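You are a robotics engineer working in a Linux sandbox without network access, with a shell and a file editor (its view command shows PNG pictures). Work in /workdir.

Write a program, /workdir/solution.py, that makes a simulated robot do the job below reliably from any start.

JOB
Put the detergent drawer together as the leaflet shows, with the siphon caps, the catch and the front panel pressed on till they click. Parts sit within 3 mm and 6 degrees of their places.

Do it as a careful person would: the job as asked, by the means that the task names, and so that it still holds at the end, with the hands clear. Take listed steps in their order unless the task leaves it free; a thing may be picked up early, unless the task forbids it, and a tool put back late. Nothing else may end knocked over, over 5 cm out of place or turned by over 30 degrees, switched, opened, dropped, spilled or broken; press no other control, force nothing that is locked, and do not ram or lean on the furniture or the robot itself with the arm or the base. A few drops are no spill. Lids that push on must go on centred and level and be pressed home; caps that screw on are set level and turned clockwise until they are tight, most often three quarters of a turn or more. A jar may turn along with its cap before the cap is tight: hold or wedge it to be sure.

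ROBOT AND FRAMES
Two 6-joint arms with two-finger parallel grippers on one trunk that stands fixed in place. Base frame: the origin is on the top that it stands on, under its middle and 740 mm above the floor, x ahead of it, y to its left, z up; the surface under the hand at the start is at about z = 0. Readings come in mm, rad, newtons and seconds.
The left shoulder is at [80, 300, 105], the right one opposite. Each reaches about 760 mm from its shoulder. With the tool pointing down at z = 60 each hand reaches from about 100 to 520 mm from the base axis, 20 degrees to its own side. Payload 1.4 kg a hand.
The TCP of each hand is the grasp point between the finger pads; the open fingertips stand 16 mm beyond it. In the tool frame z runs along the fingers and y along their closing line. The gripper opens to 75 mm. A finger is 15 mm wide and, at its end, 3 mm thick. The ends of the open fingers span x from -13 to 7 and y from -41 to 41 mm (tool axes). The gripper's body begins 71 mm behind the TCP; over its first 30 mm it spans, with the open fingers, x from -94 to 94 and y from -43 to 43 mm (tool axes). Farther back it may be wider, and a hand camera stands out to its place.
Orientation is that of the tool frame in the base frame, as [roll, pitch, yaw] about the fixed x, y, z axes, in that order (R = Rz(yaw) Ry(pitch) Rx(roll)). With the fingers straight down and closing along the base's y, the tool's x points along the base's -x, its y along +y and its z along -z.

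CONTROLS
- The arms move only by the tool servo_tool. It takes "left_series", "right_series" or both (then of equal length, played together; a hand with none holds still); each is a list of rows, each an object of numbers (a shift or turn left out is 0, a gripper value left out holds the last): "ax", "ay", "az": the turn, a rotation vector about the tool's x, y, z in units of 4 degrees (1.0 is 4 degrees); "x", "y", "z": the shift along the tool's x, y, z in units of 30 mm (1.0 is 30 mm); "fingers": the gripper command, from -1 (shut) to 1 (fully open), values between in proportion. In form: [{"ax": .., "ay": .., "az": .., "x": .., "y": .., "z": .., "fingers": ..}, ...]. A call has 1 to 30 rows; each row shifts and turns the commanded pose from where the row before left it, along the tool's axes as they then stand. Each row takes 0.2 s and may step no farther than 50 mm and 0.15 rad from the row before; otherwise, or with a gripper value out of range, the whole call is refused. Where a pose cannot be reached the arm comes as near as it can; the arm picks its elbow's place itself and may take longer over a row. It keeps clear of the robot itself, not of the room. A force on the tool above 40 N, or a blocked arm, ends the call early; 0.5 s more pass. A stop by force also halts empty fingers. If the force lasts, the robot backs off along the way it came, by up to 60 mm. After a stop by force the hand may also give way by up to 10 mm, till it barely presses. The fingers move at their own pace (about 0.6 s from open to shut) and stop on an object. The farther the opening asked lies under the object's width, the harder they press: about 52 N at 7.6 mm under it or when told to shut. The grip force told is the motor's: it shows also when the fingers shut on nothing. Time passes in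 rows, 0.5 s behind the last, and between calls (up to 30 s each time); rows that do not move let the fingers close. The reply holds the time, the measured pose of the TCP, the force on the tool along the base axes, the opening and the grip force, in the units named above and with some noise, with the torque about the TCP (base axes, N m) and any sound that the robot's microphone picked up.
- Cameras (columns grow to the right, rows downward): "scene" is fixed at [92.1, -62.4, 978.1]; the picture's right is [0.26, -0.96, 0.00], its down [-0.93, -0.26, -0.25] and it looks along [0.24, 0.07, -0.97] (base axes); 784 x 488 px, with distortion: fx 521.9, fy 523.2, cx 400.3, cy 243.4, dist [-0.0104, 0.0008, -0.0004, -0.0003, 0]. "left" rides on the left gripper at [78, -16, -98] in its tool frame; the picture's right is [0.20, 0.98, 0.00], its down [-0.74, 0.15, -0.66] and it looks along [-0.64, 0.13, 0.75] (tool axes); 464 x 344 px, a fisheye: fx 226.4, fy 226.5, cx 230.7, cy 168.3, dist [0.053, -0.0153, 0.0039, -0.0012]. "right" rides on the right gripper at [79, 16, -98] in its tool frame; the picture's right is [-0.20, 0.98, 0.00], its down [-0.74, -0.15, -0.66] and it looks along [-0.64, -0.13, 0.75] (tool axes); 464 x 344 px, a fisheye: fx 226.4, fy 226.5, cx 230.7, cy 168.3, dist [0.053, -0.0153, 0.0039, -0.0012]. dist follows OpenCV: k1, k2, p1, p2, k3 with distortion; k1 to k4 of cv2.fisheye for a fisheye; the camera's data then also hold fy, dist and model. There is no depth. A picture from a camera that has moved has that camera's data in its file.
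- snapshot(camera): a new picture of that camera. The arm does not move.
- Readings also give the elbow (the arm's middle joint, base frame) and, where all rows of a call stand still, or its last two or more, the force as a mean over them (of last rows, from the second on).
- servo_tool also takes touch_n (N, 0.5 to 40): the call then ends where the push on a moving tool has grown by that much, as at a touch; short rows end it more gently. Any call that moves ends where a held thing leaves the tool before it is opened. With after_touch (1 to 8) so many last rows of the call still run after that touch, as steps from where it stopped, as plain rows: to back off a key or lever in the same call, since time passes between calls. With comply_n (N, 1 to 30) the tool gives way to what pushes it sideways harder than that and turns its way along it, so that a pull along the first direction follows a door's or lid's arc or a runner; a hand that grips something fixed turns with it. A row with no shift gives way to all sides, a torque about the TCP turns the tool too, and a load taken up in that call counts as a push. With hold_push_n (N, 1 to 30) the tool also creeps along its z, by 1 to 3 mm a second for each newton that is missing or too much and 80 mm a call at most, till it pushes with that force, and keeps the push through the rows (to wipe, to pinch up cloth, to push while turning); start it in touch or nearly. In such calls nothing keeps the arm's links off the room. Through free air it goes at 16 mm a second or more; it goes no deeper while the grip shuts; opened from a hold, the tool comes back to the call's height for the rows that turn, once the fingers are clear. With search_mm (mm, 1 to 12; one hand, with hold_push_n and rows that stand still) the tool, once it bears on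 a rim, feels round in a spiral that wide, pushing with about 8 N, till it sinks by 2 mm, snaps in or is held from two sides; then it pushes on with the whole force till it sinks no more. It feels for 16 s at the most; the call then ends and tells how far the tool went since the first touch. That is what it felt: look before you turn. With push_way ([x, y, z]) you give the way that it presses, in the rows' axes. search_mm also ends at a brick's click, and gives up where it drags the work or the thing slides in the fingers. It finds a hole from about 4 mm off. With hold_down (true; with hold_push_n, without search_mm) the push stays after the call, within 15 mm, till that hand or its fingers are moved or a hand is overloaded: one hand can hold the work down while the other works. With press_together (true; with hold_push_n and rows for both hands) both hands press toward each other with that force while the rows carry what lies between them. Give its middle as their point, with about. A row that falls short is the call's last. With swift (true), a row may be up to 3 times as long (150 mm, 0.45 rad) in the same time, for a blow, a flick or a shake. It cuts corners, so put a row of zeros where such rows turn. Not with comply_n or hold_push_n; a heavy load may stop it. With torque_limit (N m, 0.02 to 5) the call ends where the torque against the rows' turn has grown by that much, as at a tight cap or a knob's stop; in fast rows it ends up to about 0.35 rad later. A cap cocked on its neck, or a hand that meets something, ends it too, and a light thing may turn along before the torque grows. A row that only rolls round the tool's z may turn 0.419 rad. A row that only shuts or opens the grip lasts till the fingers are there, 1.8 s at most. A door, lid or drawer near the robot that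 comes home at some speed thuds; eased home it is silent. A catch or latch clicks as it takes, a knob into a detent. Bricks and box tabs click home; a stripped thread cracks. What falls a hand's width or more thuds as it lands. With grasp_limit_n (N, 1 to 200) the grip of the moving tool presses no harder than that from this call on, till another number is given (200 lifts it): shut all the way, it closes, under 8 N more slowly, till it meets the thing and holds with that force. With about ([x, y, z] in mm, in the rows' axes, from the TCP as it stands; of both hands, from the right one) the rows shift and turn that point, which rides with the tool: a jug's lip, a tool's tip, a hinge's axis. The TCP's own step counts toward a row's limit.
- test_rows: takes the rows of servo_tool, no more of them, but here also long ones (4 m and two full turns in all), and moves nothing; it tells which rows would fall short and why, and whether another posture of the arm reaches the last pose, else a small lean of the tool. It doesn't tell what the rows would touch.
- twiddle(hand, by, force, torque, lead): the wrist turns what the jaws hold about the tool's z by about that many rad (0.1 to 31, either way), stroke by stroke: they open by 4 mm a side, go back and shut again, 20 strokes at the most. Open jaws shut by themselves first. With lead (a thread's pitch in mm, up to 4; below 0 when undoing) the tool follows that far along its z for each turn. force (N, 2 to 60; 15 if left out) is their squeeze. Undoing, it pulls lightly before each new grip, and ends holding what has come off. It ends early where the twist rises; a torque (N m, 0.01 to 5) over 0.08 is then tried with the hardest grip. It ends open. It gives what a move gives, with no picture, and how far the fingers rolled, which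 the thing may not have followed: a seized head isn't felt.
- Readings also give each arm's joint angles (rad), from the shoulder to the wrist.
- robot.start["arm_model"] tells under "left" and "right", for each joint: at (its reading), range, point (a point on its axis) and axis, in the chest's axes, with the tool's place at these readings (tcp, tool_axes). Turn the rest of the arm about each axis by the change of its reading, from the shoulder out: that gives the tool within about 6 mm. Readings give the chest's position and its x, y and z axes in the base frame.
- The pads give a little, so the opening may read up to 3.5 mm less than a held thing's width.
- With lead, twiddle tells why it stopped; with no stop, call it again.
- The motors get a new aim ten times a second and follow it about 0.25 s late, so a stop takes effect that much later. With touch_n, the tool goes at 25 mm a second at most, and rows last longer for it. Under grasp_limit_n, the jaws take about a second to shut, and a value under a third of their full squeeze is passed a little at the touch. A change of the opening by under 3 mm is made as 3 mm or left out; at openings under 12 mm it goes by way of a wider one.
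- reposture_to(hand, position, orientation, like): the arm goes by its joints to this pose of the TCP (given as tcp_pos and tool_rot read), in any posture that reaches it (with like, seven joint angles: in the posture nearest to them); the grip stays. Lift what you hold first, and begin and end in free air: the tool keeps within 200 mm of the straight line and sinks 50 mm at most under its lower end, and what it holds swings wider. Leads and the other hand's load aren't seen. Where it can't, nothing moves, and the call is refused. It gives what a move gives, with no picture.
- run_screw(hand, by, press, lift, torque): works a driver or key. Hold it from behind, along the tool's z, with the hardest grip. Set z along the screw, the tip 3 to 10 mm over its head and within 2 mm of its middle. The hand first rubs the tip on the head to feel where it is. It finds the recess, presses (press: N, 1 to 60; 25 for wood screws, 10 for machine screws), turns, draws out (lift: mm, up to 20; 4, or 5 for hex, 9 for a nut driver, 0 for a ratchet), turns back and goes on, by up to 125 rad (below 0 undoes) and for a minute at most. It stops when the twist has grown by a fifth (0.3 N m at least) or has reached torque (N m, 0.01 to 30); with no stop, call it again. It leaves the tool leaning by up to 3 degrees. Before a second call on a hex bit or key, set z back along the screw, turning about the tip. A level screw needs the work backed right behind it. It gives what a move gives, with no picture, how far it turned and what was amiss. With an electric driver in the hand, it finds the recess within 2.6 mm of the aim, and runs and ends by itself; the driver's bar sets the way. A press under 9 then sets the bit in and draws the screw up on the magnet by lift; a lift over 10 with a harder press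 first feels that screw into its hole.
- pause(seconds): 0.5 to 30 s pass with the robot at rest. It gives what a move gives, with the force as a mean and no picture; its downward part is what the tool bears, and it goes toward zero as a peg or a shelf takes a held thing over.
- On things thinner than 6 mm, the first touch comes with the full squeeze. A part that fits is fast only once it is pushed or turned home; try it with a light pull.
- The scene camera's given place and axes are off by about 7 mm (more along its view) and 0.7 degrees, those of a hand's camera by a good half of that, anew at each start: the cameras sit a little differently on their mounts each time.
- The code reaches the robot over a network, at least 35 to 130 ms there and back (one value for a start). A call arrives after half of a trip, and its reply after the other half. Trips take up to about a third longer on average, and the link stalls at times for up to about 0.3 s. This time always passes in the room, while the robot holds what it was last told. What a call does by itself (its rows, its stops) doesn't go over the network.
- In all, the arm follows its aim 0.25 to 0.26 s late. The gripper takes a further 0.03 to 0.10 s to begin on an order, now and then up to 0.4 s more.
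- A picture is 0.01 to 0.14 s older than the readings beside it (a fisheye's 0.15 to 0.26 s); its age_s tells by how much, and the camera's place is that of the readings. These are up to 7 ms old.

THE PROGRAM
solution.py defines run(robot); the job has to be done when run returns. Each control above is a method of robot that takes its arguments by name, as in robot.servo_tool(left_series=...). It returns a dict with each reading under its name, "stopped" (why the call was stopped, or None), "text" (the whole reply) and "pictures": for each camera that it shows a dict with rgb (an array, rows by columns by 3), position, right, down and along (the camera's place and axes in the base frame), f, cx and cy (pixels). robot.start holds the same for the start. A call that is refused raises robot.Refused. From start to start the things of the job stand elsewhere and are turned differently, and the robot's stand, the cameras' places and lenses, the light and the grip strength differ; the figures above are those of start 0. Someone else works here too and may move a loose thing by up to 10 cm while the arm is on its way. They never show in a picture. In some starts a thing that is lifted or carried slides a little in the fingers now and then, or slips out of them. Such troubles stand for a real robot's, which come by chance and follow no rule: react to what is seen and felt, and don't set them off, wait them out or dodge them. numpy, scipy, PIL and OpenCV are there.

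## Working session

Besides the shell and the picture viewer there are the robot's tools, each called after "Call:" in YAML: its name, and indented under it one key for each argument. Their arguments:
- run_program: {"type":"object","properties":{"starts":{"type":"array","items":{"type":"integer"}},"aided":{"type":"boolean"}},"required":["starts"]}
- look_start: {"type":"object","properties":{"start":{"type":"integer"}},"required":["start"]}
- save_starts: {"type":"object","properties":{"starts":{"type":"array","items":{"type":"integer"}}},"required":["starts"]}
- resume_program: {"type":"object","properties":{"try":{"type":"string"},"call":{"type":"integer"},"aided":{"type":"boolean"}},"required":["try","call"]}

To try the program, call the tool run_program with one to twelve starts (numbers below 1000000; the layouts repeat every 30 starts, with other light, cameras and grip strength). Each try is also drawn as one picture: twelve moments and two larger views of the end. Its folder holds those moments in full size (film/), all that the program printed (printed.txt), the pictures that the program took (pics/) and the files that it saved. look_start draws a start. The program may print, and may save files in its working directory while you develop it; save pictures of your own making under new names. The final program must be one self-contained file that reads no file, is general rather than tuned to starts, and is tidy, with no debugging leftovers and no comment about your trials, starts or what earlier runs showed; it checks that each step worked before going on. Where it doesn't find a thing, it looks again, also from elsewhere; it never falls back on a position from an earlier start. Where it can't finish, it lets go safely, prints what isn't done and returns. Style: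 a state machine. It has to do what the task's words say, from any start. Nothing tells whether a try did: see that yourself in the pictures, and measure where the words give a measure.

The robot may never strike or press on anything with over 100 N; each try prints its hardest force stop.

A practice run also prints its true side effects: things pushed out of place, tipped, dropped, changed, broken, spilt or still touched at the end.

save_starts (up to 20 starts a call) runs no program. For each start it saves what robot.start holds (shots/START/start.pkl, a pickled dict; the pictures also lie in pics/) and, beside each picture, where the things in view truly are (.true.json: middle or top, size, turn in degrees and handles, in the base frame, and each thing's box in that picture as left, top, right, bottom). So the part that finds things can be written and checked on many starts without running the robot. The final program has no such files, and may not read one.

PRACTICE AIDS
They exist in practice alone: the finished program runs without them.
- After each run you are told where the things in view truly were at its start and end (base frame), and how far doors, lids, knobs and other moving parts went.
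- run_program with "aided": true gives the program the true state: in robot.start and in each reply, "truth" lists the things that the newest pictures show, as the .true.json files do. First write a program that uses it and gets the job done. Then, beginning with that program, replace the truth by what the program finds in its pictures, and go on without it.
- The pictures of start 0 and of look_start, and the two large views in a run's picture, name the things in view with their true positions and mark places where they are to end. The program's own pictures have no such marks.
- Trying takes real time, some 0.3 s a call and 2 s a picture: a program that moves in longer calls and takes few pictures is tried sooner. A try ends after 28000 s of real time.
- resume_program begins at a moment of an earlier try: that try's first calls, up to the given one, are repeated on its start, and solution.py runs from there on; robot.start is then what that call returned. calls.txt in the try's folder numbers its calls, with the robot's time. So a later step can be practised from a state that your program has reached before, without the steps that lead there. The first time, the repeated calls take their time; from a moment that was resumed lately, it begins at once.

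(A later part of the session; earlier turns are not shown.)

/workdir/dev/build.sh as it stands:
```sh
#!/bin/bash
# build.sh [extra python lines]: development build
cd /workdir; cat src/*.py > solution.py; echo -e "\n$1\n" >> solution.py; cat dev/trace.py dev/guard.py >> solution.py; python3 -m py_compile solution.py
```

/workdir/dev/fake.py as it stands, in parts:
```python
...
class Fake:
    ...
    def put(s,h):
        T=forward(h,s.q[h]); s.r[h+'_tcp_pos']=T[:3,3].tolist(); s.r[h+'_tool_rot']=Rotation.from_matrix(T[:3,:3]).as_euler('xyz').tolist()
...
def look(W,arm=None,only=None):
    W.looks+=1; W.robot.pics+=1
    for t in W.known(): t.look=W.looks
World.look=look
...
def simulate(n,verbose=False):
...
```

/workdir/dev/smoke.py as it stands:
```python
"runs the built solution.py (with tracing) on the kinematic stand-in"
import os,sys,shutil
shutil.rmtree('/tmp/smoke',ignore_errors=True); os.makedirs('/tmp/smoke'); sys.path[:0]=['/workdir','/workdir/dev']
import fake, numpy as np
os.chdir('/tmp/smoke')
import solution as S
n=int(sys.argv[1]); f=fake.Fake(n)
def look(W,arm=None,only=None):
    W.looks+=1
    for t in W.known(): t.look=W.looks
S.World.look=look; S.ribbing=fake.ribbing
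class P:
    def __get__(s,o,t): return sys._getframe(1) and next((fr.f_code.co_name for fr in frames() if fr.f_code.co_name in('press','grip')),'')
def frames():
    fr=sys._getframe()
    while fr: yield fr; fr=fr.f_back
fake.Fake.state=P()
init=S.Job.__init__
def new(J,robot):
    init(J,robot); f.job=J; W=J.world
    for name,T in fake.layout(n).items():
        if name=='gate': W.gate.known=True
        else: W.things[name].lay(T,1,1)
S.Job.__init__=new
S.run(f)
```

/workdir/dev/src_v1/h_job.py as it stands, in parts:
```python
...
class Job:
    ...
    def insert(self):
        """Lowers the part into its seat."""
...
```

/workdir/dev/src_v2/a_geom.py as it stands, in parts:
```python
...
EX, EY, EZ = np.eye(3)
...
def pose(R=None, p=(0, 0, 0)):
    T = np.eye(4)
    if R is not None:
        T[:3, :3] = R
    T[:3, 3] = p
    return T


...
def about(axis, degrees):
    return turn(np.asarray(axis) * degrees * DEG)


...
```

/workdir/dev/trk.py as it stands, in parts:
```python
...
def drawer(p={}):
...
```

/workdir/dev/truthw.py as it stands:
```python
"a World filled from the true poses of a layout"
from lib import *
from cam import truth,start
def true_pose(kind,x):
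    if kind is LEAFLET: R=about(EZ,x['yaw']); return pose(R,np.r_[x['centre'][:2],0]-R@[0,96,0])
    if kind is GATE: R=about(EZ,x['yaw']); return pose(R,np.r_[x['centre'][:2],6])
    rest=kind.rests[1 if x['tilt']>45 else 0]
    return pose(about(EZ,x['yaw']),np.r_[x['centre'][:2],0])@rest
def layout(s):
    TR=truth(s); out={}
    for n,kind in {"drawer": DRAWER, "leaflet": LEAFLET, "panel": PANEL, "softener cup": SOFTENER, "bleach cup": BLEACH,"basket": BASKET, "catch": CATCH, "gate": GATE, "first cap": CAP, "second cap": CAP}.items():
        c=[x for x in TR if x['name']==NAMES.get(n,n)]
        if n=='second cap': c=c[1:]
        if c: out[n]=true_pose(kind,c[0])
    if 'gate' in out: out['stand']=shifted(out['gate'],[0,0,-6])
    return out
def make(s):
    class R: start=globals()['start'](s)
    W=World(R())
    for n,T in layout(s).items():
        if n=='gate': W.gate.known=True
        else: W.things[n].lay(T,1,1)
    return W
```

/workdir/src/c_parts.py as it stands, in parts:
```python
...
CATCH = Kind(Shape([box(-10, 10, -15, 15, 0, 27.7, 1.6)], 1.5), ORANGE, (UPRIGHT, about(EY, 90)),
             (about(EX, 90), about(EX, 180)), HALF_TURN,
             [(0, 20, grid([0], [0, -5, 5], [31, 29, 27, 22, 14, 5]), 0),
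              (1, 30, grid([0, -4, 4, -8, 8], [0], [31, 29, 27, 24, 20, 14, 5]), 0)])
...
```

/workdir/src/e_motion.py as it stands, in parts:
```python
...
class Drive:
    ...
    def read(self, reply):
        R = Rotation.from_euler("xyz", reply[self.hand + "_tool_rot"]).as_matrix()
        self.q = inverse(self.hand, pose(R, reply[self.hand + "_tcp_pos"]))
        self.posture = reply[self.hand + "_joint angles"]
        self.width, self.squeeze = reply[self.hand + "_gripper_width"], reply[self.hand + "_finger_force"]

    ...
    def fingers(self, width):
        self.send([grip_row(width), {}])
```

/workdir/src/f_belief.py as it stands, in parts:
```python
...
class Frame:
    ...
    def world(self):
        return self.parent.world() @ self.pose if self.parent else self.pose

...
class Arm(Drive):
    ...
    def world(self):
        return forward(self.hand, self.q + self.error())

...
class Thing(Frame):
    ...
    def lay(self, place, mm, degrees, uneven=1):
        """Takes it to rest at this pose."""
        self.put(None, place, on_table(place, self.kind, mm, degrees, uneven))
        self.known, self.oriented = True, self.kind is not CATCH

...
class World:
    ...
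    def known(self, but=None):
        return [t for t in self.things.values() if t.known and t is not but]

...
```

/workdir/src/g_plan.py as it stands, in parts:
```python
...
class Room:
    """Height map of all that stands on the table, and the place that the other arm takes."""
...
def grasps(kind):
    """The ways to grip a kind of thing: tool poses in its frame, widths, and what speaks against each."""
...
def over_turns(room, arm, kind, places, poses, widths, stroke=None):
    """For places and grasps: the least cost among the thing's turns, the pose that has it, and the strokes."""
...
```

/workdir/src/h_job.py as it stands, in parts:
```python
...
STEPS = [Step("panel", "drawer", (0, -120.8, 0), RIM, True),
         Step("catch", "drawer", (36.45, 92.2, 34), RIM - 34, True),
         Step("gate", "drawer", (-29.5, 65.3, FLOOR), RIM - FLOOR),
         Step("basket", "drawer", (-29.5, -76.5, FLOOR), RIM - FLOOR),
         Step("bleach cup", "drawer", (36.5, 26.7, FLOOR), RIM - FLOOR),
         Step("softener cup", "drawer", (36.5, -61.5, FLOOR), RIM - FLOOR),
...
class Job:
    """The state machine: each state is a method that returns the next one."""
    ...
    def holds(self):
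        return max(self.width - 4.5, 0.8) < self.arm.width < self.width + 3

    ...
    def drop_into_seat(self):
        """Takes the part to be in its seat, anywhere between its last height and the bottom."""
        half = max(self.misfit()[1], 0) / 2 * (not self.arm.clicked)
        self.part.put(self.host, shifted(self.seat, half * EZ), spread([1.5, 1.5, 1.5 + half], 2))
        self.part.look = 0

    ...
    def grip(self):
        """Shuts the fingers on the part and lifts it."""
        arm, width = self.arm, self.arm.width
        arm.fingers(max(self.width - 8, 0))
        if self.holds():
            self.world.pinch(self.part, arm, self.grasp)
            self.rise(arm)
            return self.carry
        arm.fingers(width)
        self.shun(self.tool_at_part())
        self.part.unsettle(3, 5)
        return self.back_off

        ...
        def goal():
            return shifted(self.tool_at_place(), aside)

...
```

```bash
        """Draws the empty hand up and looks at the part anew."""
        self.rise(self.arm)
        self.world.look(self.arm, [self.part])
        return self.plan

    def carry(self):
        """Takes the part over its place, and sees whether it can still be left there."""
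        world, arm, part = self.world, self.arm, self.part
        world.look(arm, [part])
        if self.holds() and self.can_leave() and self.go_over(self.tool_at_place(), round(arm.width)):
            before = self.tool_at_place()
            part.unsettle(0.5, 1)
            world.look(arm, self.around(self.place()[:3, 3]))
            if self.final and not world.seen(world.drawer) and not world.seen(self.host):
                world.look(None, [])
            free = self.final or Room(world).gap(apply(self.place(), part.kind.surface), 7) > -1
            if self.holds() and free and self.can_leave():
                if np.linalg.norm(self.tool_at_place()[:3, 3] - before[:3, 3]) > 15:
                    return self.carry
                return self.watch if self.final else self.set_down
        return self.put_away if self.holds() else self.lose

    def put_away(self):
        """Gives up the place that was planned for the part in the hand, and finds it one on the table."""
        self.shun(self.tool_at_place())
        self.plans, self.final = self.plans + 1, False
        stations = (plan_set_down(self.world, self.arm, self.part, grasp, self.width, self.rng) for grasp in (inv(self.part.pose), self.grasp))
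        station = next(filter(None, stations), None)
        if station is None or self.plans > 2 * MOST_PLANS:
            return self.lower_here
        self.leave = station
        return self.carry

    def lower_here(self):
        """Lowers the part onto whatever is below it."""
        arm = self.arm
        gap = Room(self.world).gap(apply(arm.tool.world(), np.vstack([self.world.load(arm), tip_points(OPEN)])), 2)
        self.sink(shifted(arm.tool.world(), -gap * EZ), 0, 5)
        return self.release

    def set_down(self):
        """Stands or lays the part on the table."""
        self.descend(shifted(self.tool_at_place(), 20 * EZ), round(self.arm.width))
        self.come_down(self.tool_at_place, 9, [self.part], 3)
        if not self.holds():
            return self.lose
        self.sink(self.tool_at_place(), -2, 2.5)
        return self.release

    def watch(self):
        """Comes down near the seat, and has the other hand's camera watch from the side."""
        world, arm, part = self.world, self.arm, self.part
        self.descend(shifted(self.tool_at_place(), (self.step.entry + (26 if part.kind is CAP else 16)) * EZ), round(arm.width))
        own = unit((part.middle() - arm.camera.world()[:3, 3]) * [1, 1, 0])
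        points = apply(shifted(part.world(), -12 * EZ), part.kind.surface)
        self.helper = self.view([arm.other], points, (200, 330), lambda rays: 2 * (rays @ own) ** 2 + 2 * (rays[:, 2] + 0.6) ** 2)
        if self.helper:
            world.look(self.helper, [part, self.host])
        return self.hook if part.kind is PANEL else self.enter

    def enter(self):
        """Lines the part up and tries its seat lightly; each time a little farther off the aim."""
        aside = about(EZ, 137.5 * self.taps)[:, 0] * 0.55 * np.sqrt(max(self.taps - 1, 0))

        def goal():
            return shifted(self.tool_at_place(), aside)

        if not self.come_down(goal, self.step.entry + HOVER, [self.part, self.host], 0.9, self.helper):
            return self.start_over
        if self.sink(goal(), self.step.entry - 8, 2.5) < self.step.entry - 2.2:
            return self.lower
        self.taps += 1
        self.world.drawer.unsettle(0.5, 0.3)
        self.part.unsettle(0.3, 0.7)
        return self.enter if self.taps < MOST_TAPS else self.start_over

    def hook(self):
        """Hooks the panel over one end of the drawer's plate, then levels it over the other end."""
        world, arm, drawer, rooms = self.world, self.arm, self.world.drawer, {}
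        for self.side in (1, -1):
            low = self.tool_hooking(*HOOKING[1])
            corner = apply(low @ self.part.pose, grid([85 * self.side], (-20, 10), [0]))
            rooms[self.side] = min(self.room_at(low), Room(world, drawer).gap(corner, 7), 10) + self.rng.random()
        self.side = max(rooms, key=rooms.get)
        self.glide(arm.tool.world(), shifted(self.tool_hooking(*HOOKING[0]), 10 * EZ), 8)
        if not self.come_down(lambda: self.tool_hooking(*HOOKING[0]), 0, [self.part], 1.5, self.helper):
            return self.start_over
        way = [self.tool_hooking(*point) for point in HOOKING]
        for start, end in zip(way, way[1:]):
            self.glide(start, end, 2.5)
            if self.height_over(way[1]) > 9:
                return self.start_over
        self.taps += 1
        taken_along = levelled(DRAWER, self.part.world() @ inv(self.seat), DRAWER.rests[0])
        drawer.pose = drawer.pose @ nudge(0.8 * offset(inv(drawer.pose) @ taken_along))
        drawer.unsettle(4, 2)
        world.look(arm, [self.part])
        return self.lower if self.height_over(way[-1]) < 6 else self.start_over

    def start_over(self):
        """Lifts the part clear of its seat for another try."""
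        if not self.holds():
            return self.lose
        self.taps += 1
        self.world.drawer.unsettle(2, 1)
        self.part.unsettle(1, 2)
        self.rise(self.arm)
        return self.carry if self.taps < MOST_TAPS else self.put_away

    def lower(self):
        """Slides the part down its seat."""
        tool = self.arm.tool.world()
        height = self.sink(shifted(tool, -self.height_over(self.tool_at_place()) * EZ), -3, 3)
        if not self.holds() or height > min(12, self.step.entry - 6):
            self.taps += 2
            return self.start_over
        return self.press if self.step.clicks else self.release

    def press(self):
        """Presses the part home, no harder than the grip holds."""
        self.bear_down(PAD, PRESS_IN_GRIP)
        return self.release

    def release(self):
        """Lets go and draws the hand up."""
        world, arm, part = self.world, self.arm, self.part
        arm.relax()
        if self.final:
            world.drawer.unsettle(1.5, 0.7)
            world.look(arm, [part])
            self.drop_into_seat()
        else:
            part.lay(levelled(part.kind, part.world(), nearest_rest(part.kind, part.world(), part.kind.rests)), 3, 4)
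        tool, place = arm.tool.world(), part.world()
        arm.fingers(self.opening(tool) or self.width + 8)
        if not self.final and catches(part.kind, inv(place) @ tool, arm.width, place[2, :3], 2):
            self.glide(tool, tool @ pose(None, -12 * EZ), 4)
        self.rise(arm)
        world.drawer.unsettle(0.5, 0.3)
        world.look(arm, [part])
        return self.check if self.final else self.plan

    def check(self):
        """Sees whether the part sits where it belongs; what has clicked does."""
        world, part, camera = self.world, self.part, self.helper
        if self.arm.clicked and self.step.clicks:
            return self.accept
        rays_used = np.zeros((1, 3))
        for _ in range(3):
            camera = camera or self.view(world.arms, apply(part.world(), part.kind.surface), (170, 280),
                                         lambda rays: (rays @ rays_used.T > 0.85).sum(1) + 3 * np.abs(rays[:, 2] + 0.6))
            world.look(camera, [part])
            rays_used, camera = np.vstack([rays_used, unit(part.middle() - world.camera.world()[:3, 3])]), None
            beside, above, turned = self.misfit()
            lined_up = part.look > 0 and beside < 3.5 and turned < 5.5
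            if lined_up and abs(above) < 2.5 and world.belief.cov[part.rows, part.rows][2, 2] < 1.2:
                break
        if not part.look:
            return self.lose
        if lined_up and (2.5 < above < 14 or self.step.clicks and above < 14) and self.pushes < MOST_PUSHES:
            return self.push
        if not lined_up or above > 2.5:
            return self.plan
        if self.step.clicks:
            print("no click was heard from the", part.name)
        return self.accept

    def push(self):
        """Pushes on the part's top with shut fingers."""
        world, part = self.world, self.part
        self.pushes += 1
        plan = plan_push(world, part)
        if plan is None:
            return self.check
        self.arm, self.grasp, tip = plan
        self.arm.clicked, self.helper, goal = False, None, self.tool_at_part
        if self.go_over(goal(), 0):
            self.descend(shifted(goal(), 16 * EZ), 0)
            if self.come_down(goal, 7, [part], 1.5):
                self.sink(goal(), -2, 2.5)
                self.bear_down(tip, PRESS_WITH_TIPS if self.step.clicks else PRESS_LIGHTLY)
                self.arm.relax()
                self.drop_into_seat()
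            self.rise(self.arm)
            world.drawer.unsettle(0.5, 0.3)
        return self.check

    def accept(self):
        """The step is done."""
        self.part.put(self.host, self.seat, spread([0.7, 0.7, 0.3], [0.4, 0.4, 1]))
        self.part.fitted = True
        self.steps.pop(0)
        return self.next_step

    def lose(self):
        """The part has left the fingers, or isn't where it was left."""
        part = self.part
        over_seat = part.held() and self.final and self.misfit()[0] < 5 and self.misfit()[1] < self.step.entry
        if over_seat:
            self.drop_into_seat()
            self.arm.fingers(self.width + 8)
        else:
            part.move_to(None)
            part.known = False
        self.rise(self.arm)
        return self.check if over_seat else self.search

    def recover(self):
        """After a halt: gets clear, with the part unless it is in place, and avoids that posture from now on."""
        arm, part = self.halted, self.part
        arm.shunned.append((arm.q, 3))
        if part and part.parent is arm.tool:
            placing = self.interrupted in (self.lower, self.press, self.release, self.set_down, self.lower_here)
            if self.holds() and placing and (arm.clicked or self.height_over(self.tool_at_place()) < 6):
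                return self.release
            self.taps += 2
            return self.start_over
        if arm.squeeze > 10 and arm.width > 1.5:
            arm.fingers(arm.width + 8)
        self.rise(arm)
        if not part or not self.steps:
            return self.search if self.steps else self.finish
        if part.held():
            return self.start_over
        return self.check if part.parent is self.host and self.interrupted not in (self.reach, self.straddle, self.grip) else self.inspect

    def abandon(self):
        """After too many halts: leaves the remaining steps, and has the part in the hand put away."""
        self.undone += [step.part for step in self.steps[1:]]
        del self.steps[1:]
        self.plans, self.taps, self.pushes = max(self.plans, MOST_PLANS), MOST_TAPS, MOST_PUSHES
        return self.recover

    def finish(self):
        for arm in self.world.arms:
            self.park(arm)


def run(robot):
    Job(robot).run()
E
python3 - <<'E'
p='/workdir/dev/trace.py'; s=open(p).read()
s=s.replace("lambda W, r, s, f, c, sh: _notes.append('%s:%.2f/%.0f%%/x%.0f' % (getattr(f, 'name', 'fingers').split()[0], s.score, 100 * s.seen, W.surprise))","lambda W, r, s, f, c, sh, su: _notes.append('%s:%.2f/%.0f%%/x%.0f%s' % (getattr(f.parent if f is W.guise else f, 'name', 'fingers').split()[0], s.score, 100 * s.seen, W.surprise, '' if r else '!REJ'))")
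s=s.replace("if _n not in XX","")
s=s.replace("('run', 'holds', 'place', 'tool_at_place')","('run', 'holds', 'place', 'tool_at_place', 'tool_at_part', 'can_leave', 'misfit', 'drop_into_seat')")
s=s.replace("'put_away', 'lower_here')","'put_away', 'lower_here', 'push', 'abandon')")
s=s.replace("""        if name == 'check': _DONE.append('%s:%d/%d' % (J.part.name.split()[0], J.plans, J.taps)); say('checked', J.part.name, 'taps', J.taps, six(offset(inv(J.seat) @ J.part.pose)), 'click' * J.arm.clicked, r.__name__, loud=r.__name__ == 'plan')""",
"""        if name == 'accept': _DONE.append('%s:%d/%d' % (J.part.name.split()[0], J.plans, J.taps))
        if name == 'check': say('checked', J.part.name, 'taps', J.taps, six(offset(inv(J.seat) @ J.part.pose)), 'sd', six(np.sqrt(np.diag(J.world.belief.cov)[J.part.rows])), 'click' * J.arm.clicked, r.__name__, loud=r.__name__ in ('plan', 'lose'))""")
s=s.replace("return dict(cov=W.belief.cov.copy(),","return dict(guise=(W.guise.pose, names.get(id(W.guise.parent))), cov=W.belief.cov.copy(),")
s=s.replace("    finally: say('plans/taps', *_DONE, loud=True)","    finally: say('plans/taps', *_DONE, loud=True)\n    _JOB[0].world.look()")
s=s.replace("_plain_run = run","_plain_run = run\n_JOB = []\n_wrap(Job, '__init__', lambda J, r, robot: _JOB.append(J))")
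s=s.replace("    J.survey = globals()","    _JOB.append(J); J.survey = globals()")
s=s.replace("_f.__code__.co_name != 'outer' and _f.__code__.co_firstlineno","_f.__code__.co_name != 'outer' and _f.__code__.co_firstlineno")
open(p,'w').write(s)
p='/workdir/dev/rw.py'; s=open(p).read()
s=s.replace("W.belief.cov=d['cov'].copy();","c=d['cov']; W.belief.cov=c.copy() if len(c)==STATES else np.insert(np.insert(c,[48]*6,0,0),[48]*6,0,1);")
s=s.replace("    for name,(v,p) in d['things'].items(): vars(W.things[name]).update(v); W.things[name].parent=par.get(p)\n","""    for name,(v,p) in d['things'].items(): vars(W.things[name]).update({k:x for k,x in v.items() if k!='rows'}); W.things[name].parent=par.get(p)
    if 'guise' in d: W.guise.pose,W.guise.parent=d['guise'][0],par.get(d['guise'][1])
    else:
        for t in W.things.values():
            if t.held(): W.guise.put(t,np.eye(4),misjudgement(t.kind.shape,t.within(t.parent.parent.camera)[0]))
""")
open(p,'w').write(s)
p='/workdir/dev/seq.py'; s=open(p).read()
s=s.replace("'release','carry')","'release','carry','grip','accept')").replace("'grip':'g'","'straddle':'g','back_off':'BO'")
open(p,'w').write(s)
p='/workdir/dev/fake.py'; s=open(p).read()
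s=s.replace("if f.state=='grip' and state.__name__=='plan'","if f.state in('grip','straddle') and state.__name__ in('plan','back_off')").replace("'lose','lower_here')","'lose','lower_here','push')")
open(p,'w').write(s)
E
cat dev/lib.py | head -20; dev/build.sh "LIMIT=5400\nOVERLAYS=True"; cd dev; time python3 smoke.py 0 | tail
```

```text
import pickle,time,sys,json,glob,os
for f in sorted(glob.glob('/workdir/src/*.py')): exec(compile(open(f).read(),f,'exec'))
np.set_printoptions(linewidth=200,suppress=True,precision=2)
from sheet import sheet
def overlay(W,z=2):
    v=W.view; im=cv2.resize(v.rgb[:,:,::-1],None,fx=z,fy=z,interpolation=cv2.INTER_CUBIC)
    for t in W.known():
        T=t.within(W.camera)[0]
        try: o=Outline(v,t.kind.shape,t.kind.colour,T,t.world()[2,:3],[(a,inv(W.camera.world())@b,c) for a,b,c in W.screens(t,t.world())])
        except Exception as e: continue
        for u in o.uv: cv2.circle(im,tuple(int(a) for a in((u+.5)*z-.5)*16),10,(0,255,0) if W.seen(t) else (0,0,255),-1,cv2.LINE_AA,4)
    return im[::-1,::-1].copy() if v.fisheye else im
NAMES={'drawer':'detergent drawer','leaflet':'detergent drawer leaflet','panel':'drawer front panel','basket':'tablet basket','catch':'release catch','gate':'liquid gate','first cap':'siphon cap','second cap':'siphon cap'}
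def versus(W,truth):
    out=[]
    for n,t in W.things.items():
        c=[x for x in truth if x['name']==NAMES.get(n,n)]
        if not t.known: out.append(n+':?'); continue
        if not c: continue
        m=t.middle(); x=min(c,key=lambda x:np.linalg.norm(m-x['centre'])); tilt=np.degrees(np.arccos(np.clip(t.world()[2,2],-1,1)))
[42 0s]   NO ROUTE right
[92 0s] plans/taps panel:3/1 catch:2/0Traceback (most recent call last):
  File "/workdir/dev/smoke.py", line 25, in <module>
    S.run(f)
    ~~~~~^^^
  File "/workdir/solution.py", line 2276, in run
    try: _inner_run(_Guarded(robot, globals().get('LIMIT', 600)))
         ~~~~~~~~~~^^^^^^^^^^^^^^^^^^^^^^^^^^^^^^^^^^^^^^^^^^^^^^
  File "/workdir/solution.py", line 2249, in run
    try: _run(robot)
         ~~~~^^^^^^^
  File "/workdir/solution.py", line 2253, in _run
    if 'RESUME' not in globals(): return _plain_run(_Logged(robot))
                                         ~~~~~~~~~~^^^^^^^^^^^^^^^^
  File "/workdir/solution.py", line 2137, in run
    Job(robot).run()
    ~~~~~~~~~~~~~~^^
  File "/workdir/solution.py", line 1604, in run
    state = state()
  File "/workdir/solution.py", line 2234, in outer
    r = inner(J)
  File "/workdir/solution.py", line 2050, in check
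    rays_used, camera = np.vstack([rays_used, unit(part.middle() - world.camera.world()[:3, 3])]), None
                                                                   ^^^^^^^^^^^^
AttributeError: 'World' object has no attribute 'camera'

real	0m9.597s
user	0m9.543s
sys	0m0.314s
```

```bash
cd /workdir; python3 - <<'E'
def sub(path, old, new, n=1):
    s=open(path).read(); assert s.count(old)==n, (path, old, s.count(old)); open(path,'w').write(s.replace(old,new))
p='src/h_job.py'
sub(p,"        return max(self.width - 4.5, 0.8) < self.arm.width < self.width + 3","        return self.arm.width > max(self.width - 5.5, 0.8)")
sub(p,"        if self.holds():\n            self.world.pinch","        if self.holds() and arm.width < self.width + 3:\n            self.world.pinch")
sub(p,"            self.drop_into_seat()\n            self.arm.fingers(self.width + 8)\n","            self.drop_into_seat()\n")
sub('dev/smoke.py',"    W.looks+=1\n","    W.looks+=1; W.camera=arm.camera if arm else W.overhead\n    for t in W.known():\n        if isinstance(t.parent,S.Thing): W.belief.cov[t.rows,t.rows]*=0.1\n")
sub('dev/smoke.py',"in('press','grip')","in(('press','push')[len(sys.argv)>2],'grip')")
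sub('dev/smoke.py',"def __get__(s,o,t): return sys._getframe(1) and next((fr.f_code.co_name for","def __get__(s,o,t): return sys._getframe(1) and next((fr.f_code.co_name.replace('push','press') for")
sub('dev/fake.py',"    W.looks+=1; W.robot.pics+=1\n","    W.looks+=1; W.robot.pics+=1; W.camera=arm.camera if arm else W.overhead\n    for t in W.known():\n        if isinstance(t.parent,Thing): W.belief.cov[t.rows,t.rows]*=0.1\n")
E
dev/build.sh "LIMIT=5400\nOVERLAYS=False"; cd dev; time python3 smoke.py 0 | tail;  python3 smoke.py 3 push | tail -20; grep -A14 "push catch" /tmp/smoke/trace.txt | cut -c1-200
```

```text
[42 0s]   NO ROUTE right
[192 0s] finish second cap cpu 16
[194 0s] plans/taps panel:3/1 catch:2/0 gate:1/0 basket:1/0 bleach:1/0 softener:1/0 first:1/0 second:2/0
[60 0s] push panel cpu 4
[91 0s] push catch cpu 6
[166 0s]   NO ROUTE left
[201 0s] push first cap cpu 19
[247 0s] push second cap cpu 22
[256 0s] finish second cap cpu 22
[257 0s] plans/taps panel:3/1 catch:2/0 gate:1/0 basket:1/0 bleach:1/0 softener:1/0 first:3/0 second:2/0
[91 0s] push catch cpu 6
[92 0s]     servo r 20 rows [276.18579066717746, -446.6293205248542, 383.46744243775265] F [0.2, 0.2, -0.1] w 0.0 0.1  heard: snap
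[93 0s]     servo l 21 rows [418.3566854261452, 10.712209552479862, 115.61089529412308] F [-0.5, -0.3, -1.1] w 0.0 0.1  heard: snap
[94 0s]     servo l 4 rows [418.8143836539992, 10.445918479843712, 94.5230433054077] F [-0.5, -0.3, -1.1] w 0.0 0.1  heard: snap
[95 0s]     servo l 8 rows [418.459895089633, 10.351097751171196, 87.72965843881457] F [-0.5, -0.3, -1.1] w 0.0 0.1  heard: snap
[95 0s]   off 0.00 [0.  0.  9.5] [0. 0. 0.] sd [15.59 12.46 15.59  2.97  1.93  3.55] lead [  2.   2. -10.   2.   2.   2.] inhand 
[96 0s]     servo l 6 rows [418.45989508963225, 10.35109775117084, 76.22965843881337] F [-0.5, -0.3, -1.1] w 0.0 0.1  heard: snap
[96 0s]   glide short by [-0. -0. -0.]
[96 0s]   sink to -2.0 got -2.0
[97 0s]     servo l 4 rows [418.45989508963225, 10.35109775117084, 76.22965843881337] F [-0.5, -0.3, -1.1] w 0.0 0.1  heard: snap
[98 0s]     servo l 3 rows [418.45989508963225, 10.35109775117084, 76.22965843881337] F [-0.5, -0.3, -1.1] w 0.0 0.1  heard: snap
[99 0s]     servo l 8 rows [418.2373381852242, 10.481029677385308, 113.43654986469755] F [-0.5, -0.3, -1.1] w 0.0 0.1  heard: snap
[99 0s] check catch cpu 6
[99 0s] checked catch taps 0 [0. 0. 0. 0. 0. 0.] sd [1.5 1.5 1.5 2.  2.  2. ] click accept
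[99 0s] accept catch cpu 6
real	0m16.697s
user	0m16.627s
sys	0m0.439s
```

```bash
cd /workdir/dev; (python3 fake.py 'range(0,15)' > /tmp/f1.txt 2>&1 &  python3 fake.py 'range(15,30)' > /tmp/f2.txt 2>&1; wait); cat /tmp/f1.txt /tmp/f2.txt
```

```text
0 rows 1910 calls 194 pics 113 sim 498 cpu 20
1 rows 2160 calls 225 pics 127 sim 567 cpu 23
2 rows 2378 calls 240 pics 136 sim 620 cpu 28
3 rows 1998 calls 211 pics 120 sim 526 cpu 24 noway:first cap
4 rows 1980 calls 195 pics 116 sim 513 cpu 30 inspect:catch inspect:catch inspect:catch inspect:catch inspect:catch inspect:catch inspect:catch inspect:catch inspect:catch inspect:catch inspect:catch inspect:catch inspect:catch give_up:catch
5 rows 1647 calls 171 pics 112 sim 432 cpu 31 inspect:catch inspect:catch inspect:catch inspect:catch inspect:catch inspect:catch inspect:catch inspect:catch inspect:catch inspect:catch inspect:catch inspect:catch inspect:catch give_up:catch
6 rows 1796 calls 179 pics 106 sim 467 cpu 11
7 rows 2080 calls 210 pics 122 sim 542 cpu 12
8 rows 1882 calls 183 pics 106 sim 486 cpu 9
9 rows 1683 calls 177 pics 106 sim 443 cpu 11
10 rows 1897 calls 193 pics 115 sim 495 cpu 21
11 rows 1737 calls 179 pics 106 sim 455 cpu 14
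12 rows 2182 calls 221 pics 129 sim 569 cpu 26
13 rows 2283 calls 234 pics 136 sim 597 cpu 34
14 rows 1917 calls 197 pics 115 sim 502 cpu 17
15 rows 2082 calls 210 pics 122 sim 542 cpu 23
16 rows 2195 calls 224 pics 129 sim 573 cpu 20
17 rows 1695 calls 167 pics 99 sim 439 cpu 11
18 rows 1736 calls 180 pics 106 sim 455 cpu 11
19 rows 1814 calls 183 pics 106 sim 473 cpu 16
20 rows 1759 calls 178 pics 106 sim 459 cpu 13
21 rows 2015 calls 208 pics 121 sim 528 cpu 19
22 rows 2020 calls 197 pics 115 sim 522 cpu 12
23 rows 1732 calls 169 pics 99 sim 448 cpu 9
24 rows 1802 calls 181 pics 106 sim 469 cpu 10
25 rows 1770 calls 181 pics 107 sim 463 cpu 8
26 rows 2243 calls 225 pics 127 sim 584 cpu 17
27 rows 1909 calls 193 pics 113 sim 498 cpu 11
28 rows 1899 calls 196 pics 113 sim 497 cpu 14
29 rows 1814 calls 181 pics 106 sim 471 cpu 12
```

```bash
cd /workdir/dev; cat truthw.py; cat > /tmp/d1.py <<'E'
import sys; sys.path.insert(0,'/workdir/dev')
from fake import *
for n in (4,5):
    f=Fake(n); J=Job(f); f.job=J; W=J.world; L=layout(n)
    if 'leaflet' not in L: L['leaflet']=pose(about(EZ,-90),[560,-300,0])
    for name,T in L.items():
        if name=='gate': W.gate.known=True
        else: W.things[name].lay(T,1,1)
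    t=W.things['catch']; print(n,t.world().round(2),L['drawer'][:3,3], np.degrees(np.arctan2(L['drawer'][1,0],L['drawer'][0,0])))
    W.things['panel'].put(W.drawer,STEPS[0].home,0)
    room=Room(W,t); poses,widths,flaws=grasps(CATCH)
    for arm in W.arms:
        a=over_turns(room,arm,CATCH,[t.world()],poses,widths)[0][0]; b=over_turns(room,arm,CATCH,[W.drawer.world()@STEPS[1].home],poses,widths,24)[0][0]
        print(arm.hand,np.isfinite(a).sum(),a.min(),np.isfinite(b).sum(),b.min(),(a+1.5*(b+flaws)).min())
E
python3 /tmp/d1.py
```

```text
"a World filled from the true poses of a layout"
from lib import *
from cam import truth,start
def true_pose(kind,x):
    if kind is LEAFLET: R=about(EZ,x['yaw']); return pose(R,np.r_[x['centre'][:2],0]-R@[0,96,0])
    if kind is GATE: R=about(EZ,x['yaw']); return pose(R,np.r_[x['centre'][:2],6])
    rest=kind.rests[1 if x['tilt']>45 else 0]
    return pose(about(EZ,x['yaw']),np.r_[x['centre'][:2],0])@rest
def layout(s):
    TR=truth(s); out={}
    for n,kind in {"drawer": DRAWER, "leaflet": LEAFLET, "panel": PANEL, "softener cup": SOFTENER, "bleach cup": BLEACH,"basket": BASKET, "catch": CATCH, "gate": GATE, "first cap": CAP, "second cap": CAP}.items():
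        c=[x for x in TR if x['name']==NAMES.get(n,n)]
        if n=='second cap': c=c[1:]
        if c: out[n]=true_pose(kind,c[0])
    if 'gate' in out: out['stand']=shifted(out['gate'],[0,0,-6])
    return out
def make(s):
    class R: start=globals()['start'](s)
    W=World(R())
    for n,T in layout(s).items():
        if n=='gate': W.gate.known=True
        else: W.things[n].lay(T,1,1)
    return W
4 [[ -0.     0.31  -0.95 523.17]
 [ -0.    -0.95  -0.31 -15.72]
 [ -1.     0.     0.    10.  ]
 [  0.     0.     0.     1.  ]] [347.  60.   0.] -98.0
left 0 inf 154 0.38670246323144525 inf
right 8 1.526191110099156 92 0.7837074493013476 inf
5 [[  0.34   0.94   0.   332.  ]
 [ -0.94   0.34   0.   -90.  ]
 [  0.     0.     1.     0.  ]
 [  0.     0.     0.     1.  ]] [282. 110.   0.] -90.0
left 104 0.5002594840991597 173 0.37062075122517296 2.4242878070188576
right 166 0.17149227556757185 89 0.8353119419381526 3.8350977967432884
```

```bash
cd /workdir/dev; cat > /tmp/d1.py <<'E'
import sys; sys.path.insert(0,'/workdir/dev')
from fake import *
def insp(J):
    W=J.world; t=J.part; print(t.world().round(2),W.drawer.world().round(2))
    room=Room(W,t); poses,widths,flaws=grasps(CATCH)
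    for arm in W.arms:
        a=over_turns(room,arm,CATCH,[t.world()],poses,widths)[0][0]; b=over_turns(room,arm,CATCH,[W.drawer.world()@STEPS[1].home],poses,widths,24)[0][0]
        print(arm.hand,np.isfinite(a).sum(),a.min(),np.isfinite(b).sum(),b.min(),(a+1.5*(b+flaws)).min(), arm.shunned)
Job.inspect=insp
for n in (4,5): simulate(n)
E
python3 /tmp/d1.py
```

```text
[[ -0.     0.31  -0.95 523.17]
 [ -0.    -0.95  -0.31 -15.72]
 [ -1.     0.     0.    10.  ]
 [  0.     0.     0.     1.  ]] [[ -0.1    0.99   0.   358.  ]
 [ -0.99  -0.1    0.    55.62]
 [  0.     0.     1.     0.  ]
 [  0.     0.     0.     1.  ]]
left 0 inf 138 0.5169204725027745 inf []
right 0 inf 72 0.9272915876621648 inf []
4 rows 599 calls 59 pics 32 sim 155 cpu 8
[[  0.34  -0.94  -0.   332.  ]
 [ -0.94  -0.34  -0.   -90.  ]
 [  0.     0.    -1.    27.7 ]
 [  0.     0.     0.     1.  ]] [[  0.04   1.     0.   293.5 ]
 [ -1.     0.04   0.   107.19]
 [  0.     0.     1.     0.  ]
 [  0.     0.     0.     1.  ]]
left 33 0.6454776683786966 160 0.5002594840991597 inf []
right 56 0.24261979145110435 69 0.9309544962343622 inf []
5 rows 535 calls 56 pics 35 sim 141 cpu 15
```

```bash
cd /workdir/dev; cat > /tmp/d1.py <<'E'
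import sys; sys.path.insert(0,'/workdir/dev')
from fake import *
v0=Job.view
def view(J,arms,*a):
    r=v0(J,arms,*a); print('view',r and r.hand,[x.q.round(2) for x in J.world.arms], getattr(ribbing,'n',None)); return r
Job.view=view
t0=Job.travel
def travel(J,arm,goal,*a):
    r=t0(J,arm,goal,*a)
    if not r: print('  no route',arm.hand,goal.round(2))
    return r
Job.travel=travel
Job.inspect=lambda J:None
for n in (5,): simulate(n)
E
python3 /tmp/d1.py
```

```text
view right [array([ 1.19, -0.09,  1.86,  1.36,  1.57, -0.37]), array([0.61, 0.7 , 1.3 , 1.31, 0.49, 1.18])] None
  no route right [ 0.   -0.22  2.4   0.25  0.53  0.36]
  no route right [ 0.33 -0.26  2.17  0.77  1.16 -0.4 ]
  no route right [ 0.45 -0.31  2.24  0.58  1.32 -0.01]
  no route right [ 0.36 -0.28  2.2   0.63  0.95  0.12]
view None [array([ 1.15, -0.01,  1.91,  1.26,  1.57, -0.37]), array([0.61, 0.7 , 1.3 , 1.31, 0.49, 1.18])] None
  no route right [ 0.41 -0.12  2.05  0.79  1.16 -0.51]
  no route right [ 0.61 -0.27  2.2   0.58  1.54 -0.64]
  no route right [ 0.48 -0.39  2.34  0.56  1.2  -0.57]
  no route right [ 0.49 -0.41  2.29  0.63  1.34 -0.29]
view None [array([ 1.15, -0.01,  1.91,  1.26,  1.57, -0.37]), array([0.61, 0.7 , 1.3 , 1.31, 0.49, 1.18])] None
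  no route right [ 0.5  -0.33  2.18  0.73  1.21 -0.57]
  no route right [ 0.53 -0.3   2.17  0.95  1.07 -0.95]
  no route right [ 0.56 -0.39  2.32  0.39  1.51  0.94]
  no route right [ 0.49 -0.18  2.01  1.05  1.15 -1.16]
view None [array([ 1.15, -0.01,  1.91,  1.26,  1.57, -0.37]), array([0.61, 0.7 , 1.3 , 1.31, 0.49, 1.18])] None
  no route right [ 0.63 -0.44  2.36  0.49  1.62  0.9 ]
  no route right [ 0.43  0.13  1.77  1.1   1.   -0.51]
  no route right [ 0.27  0.12  1.75  0.99  1.22 -0.49]
  no route right [ 0.35  0.18  1.68  1.32  0.94 -0.97]
view None [array([ 1.15, -0.01,  1.91,  1.26,  1.57, -0.37]), array([0.61, 0.7 , 1.3 , 1.31, 0.49, 1.18])] None
5 rows 535 calls 56 pics 35 sim 141 cpu 15
```

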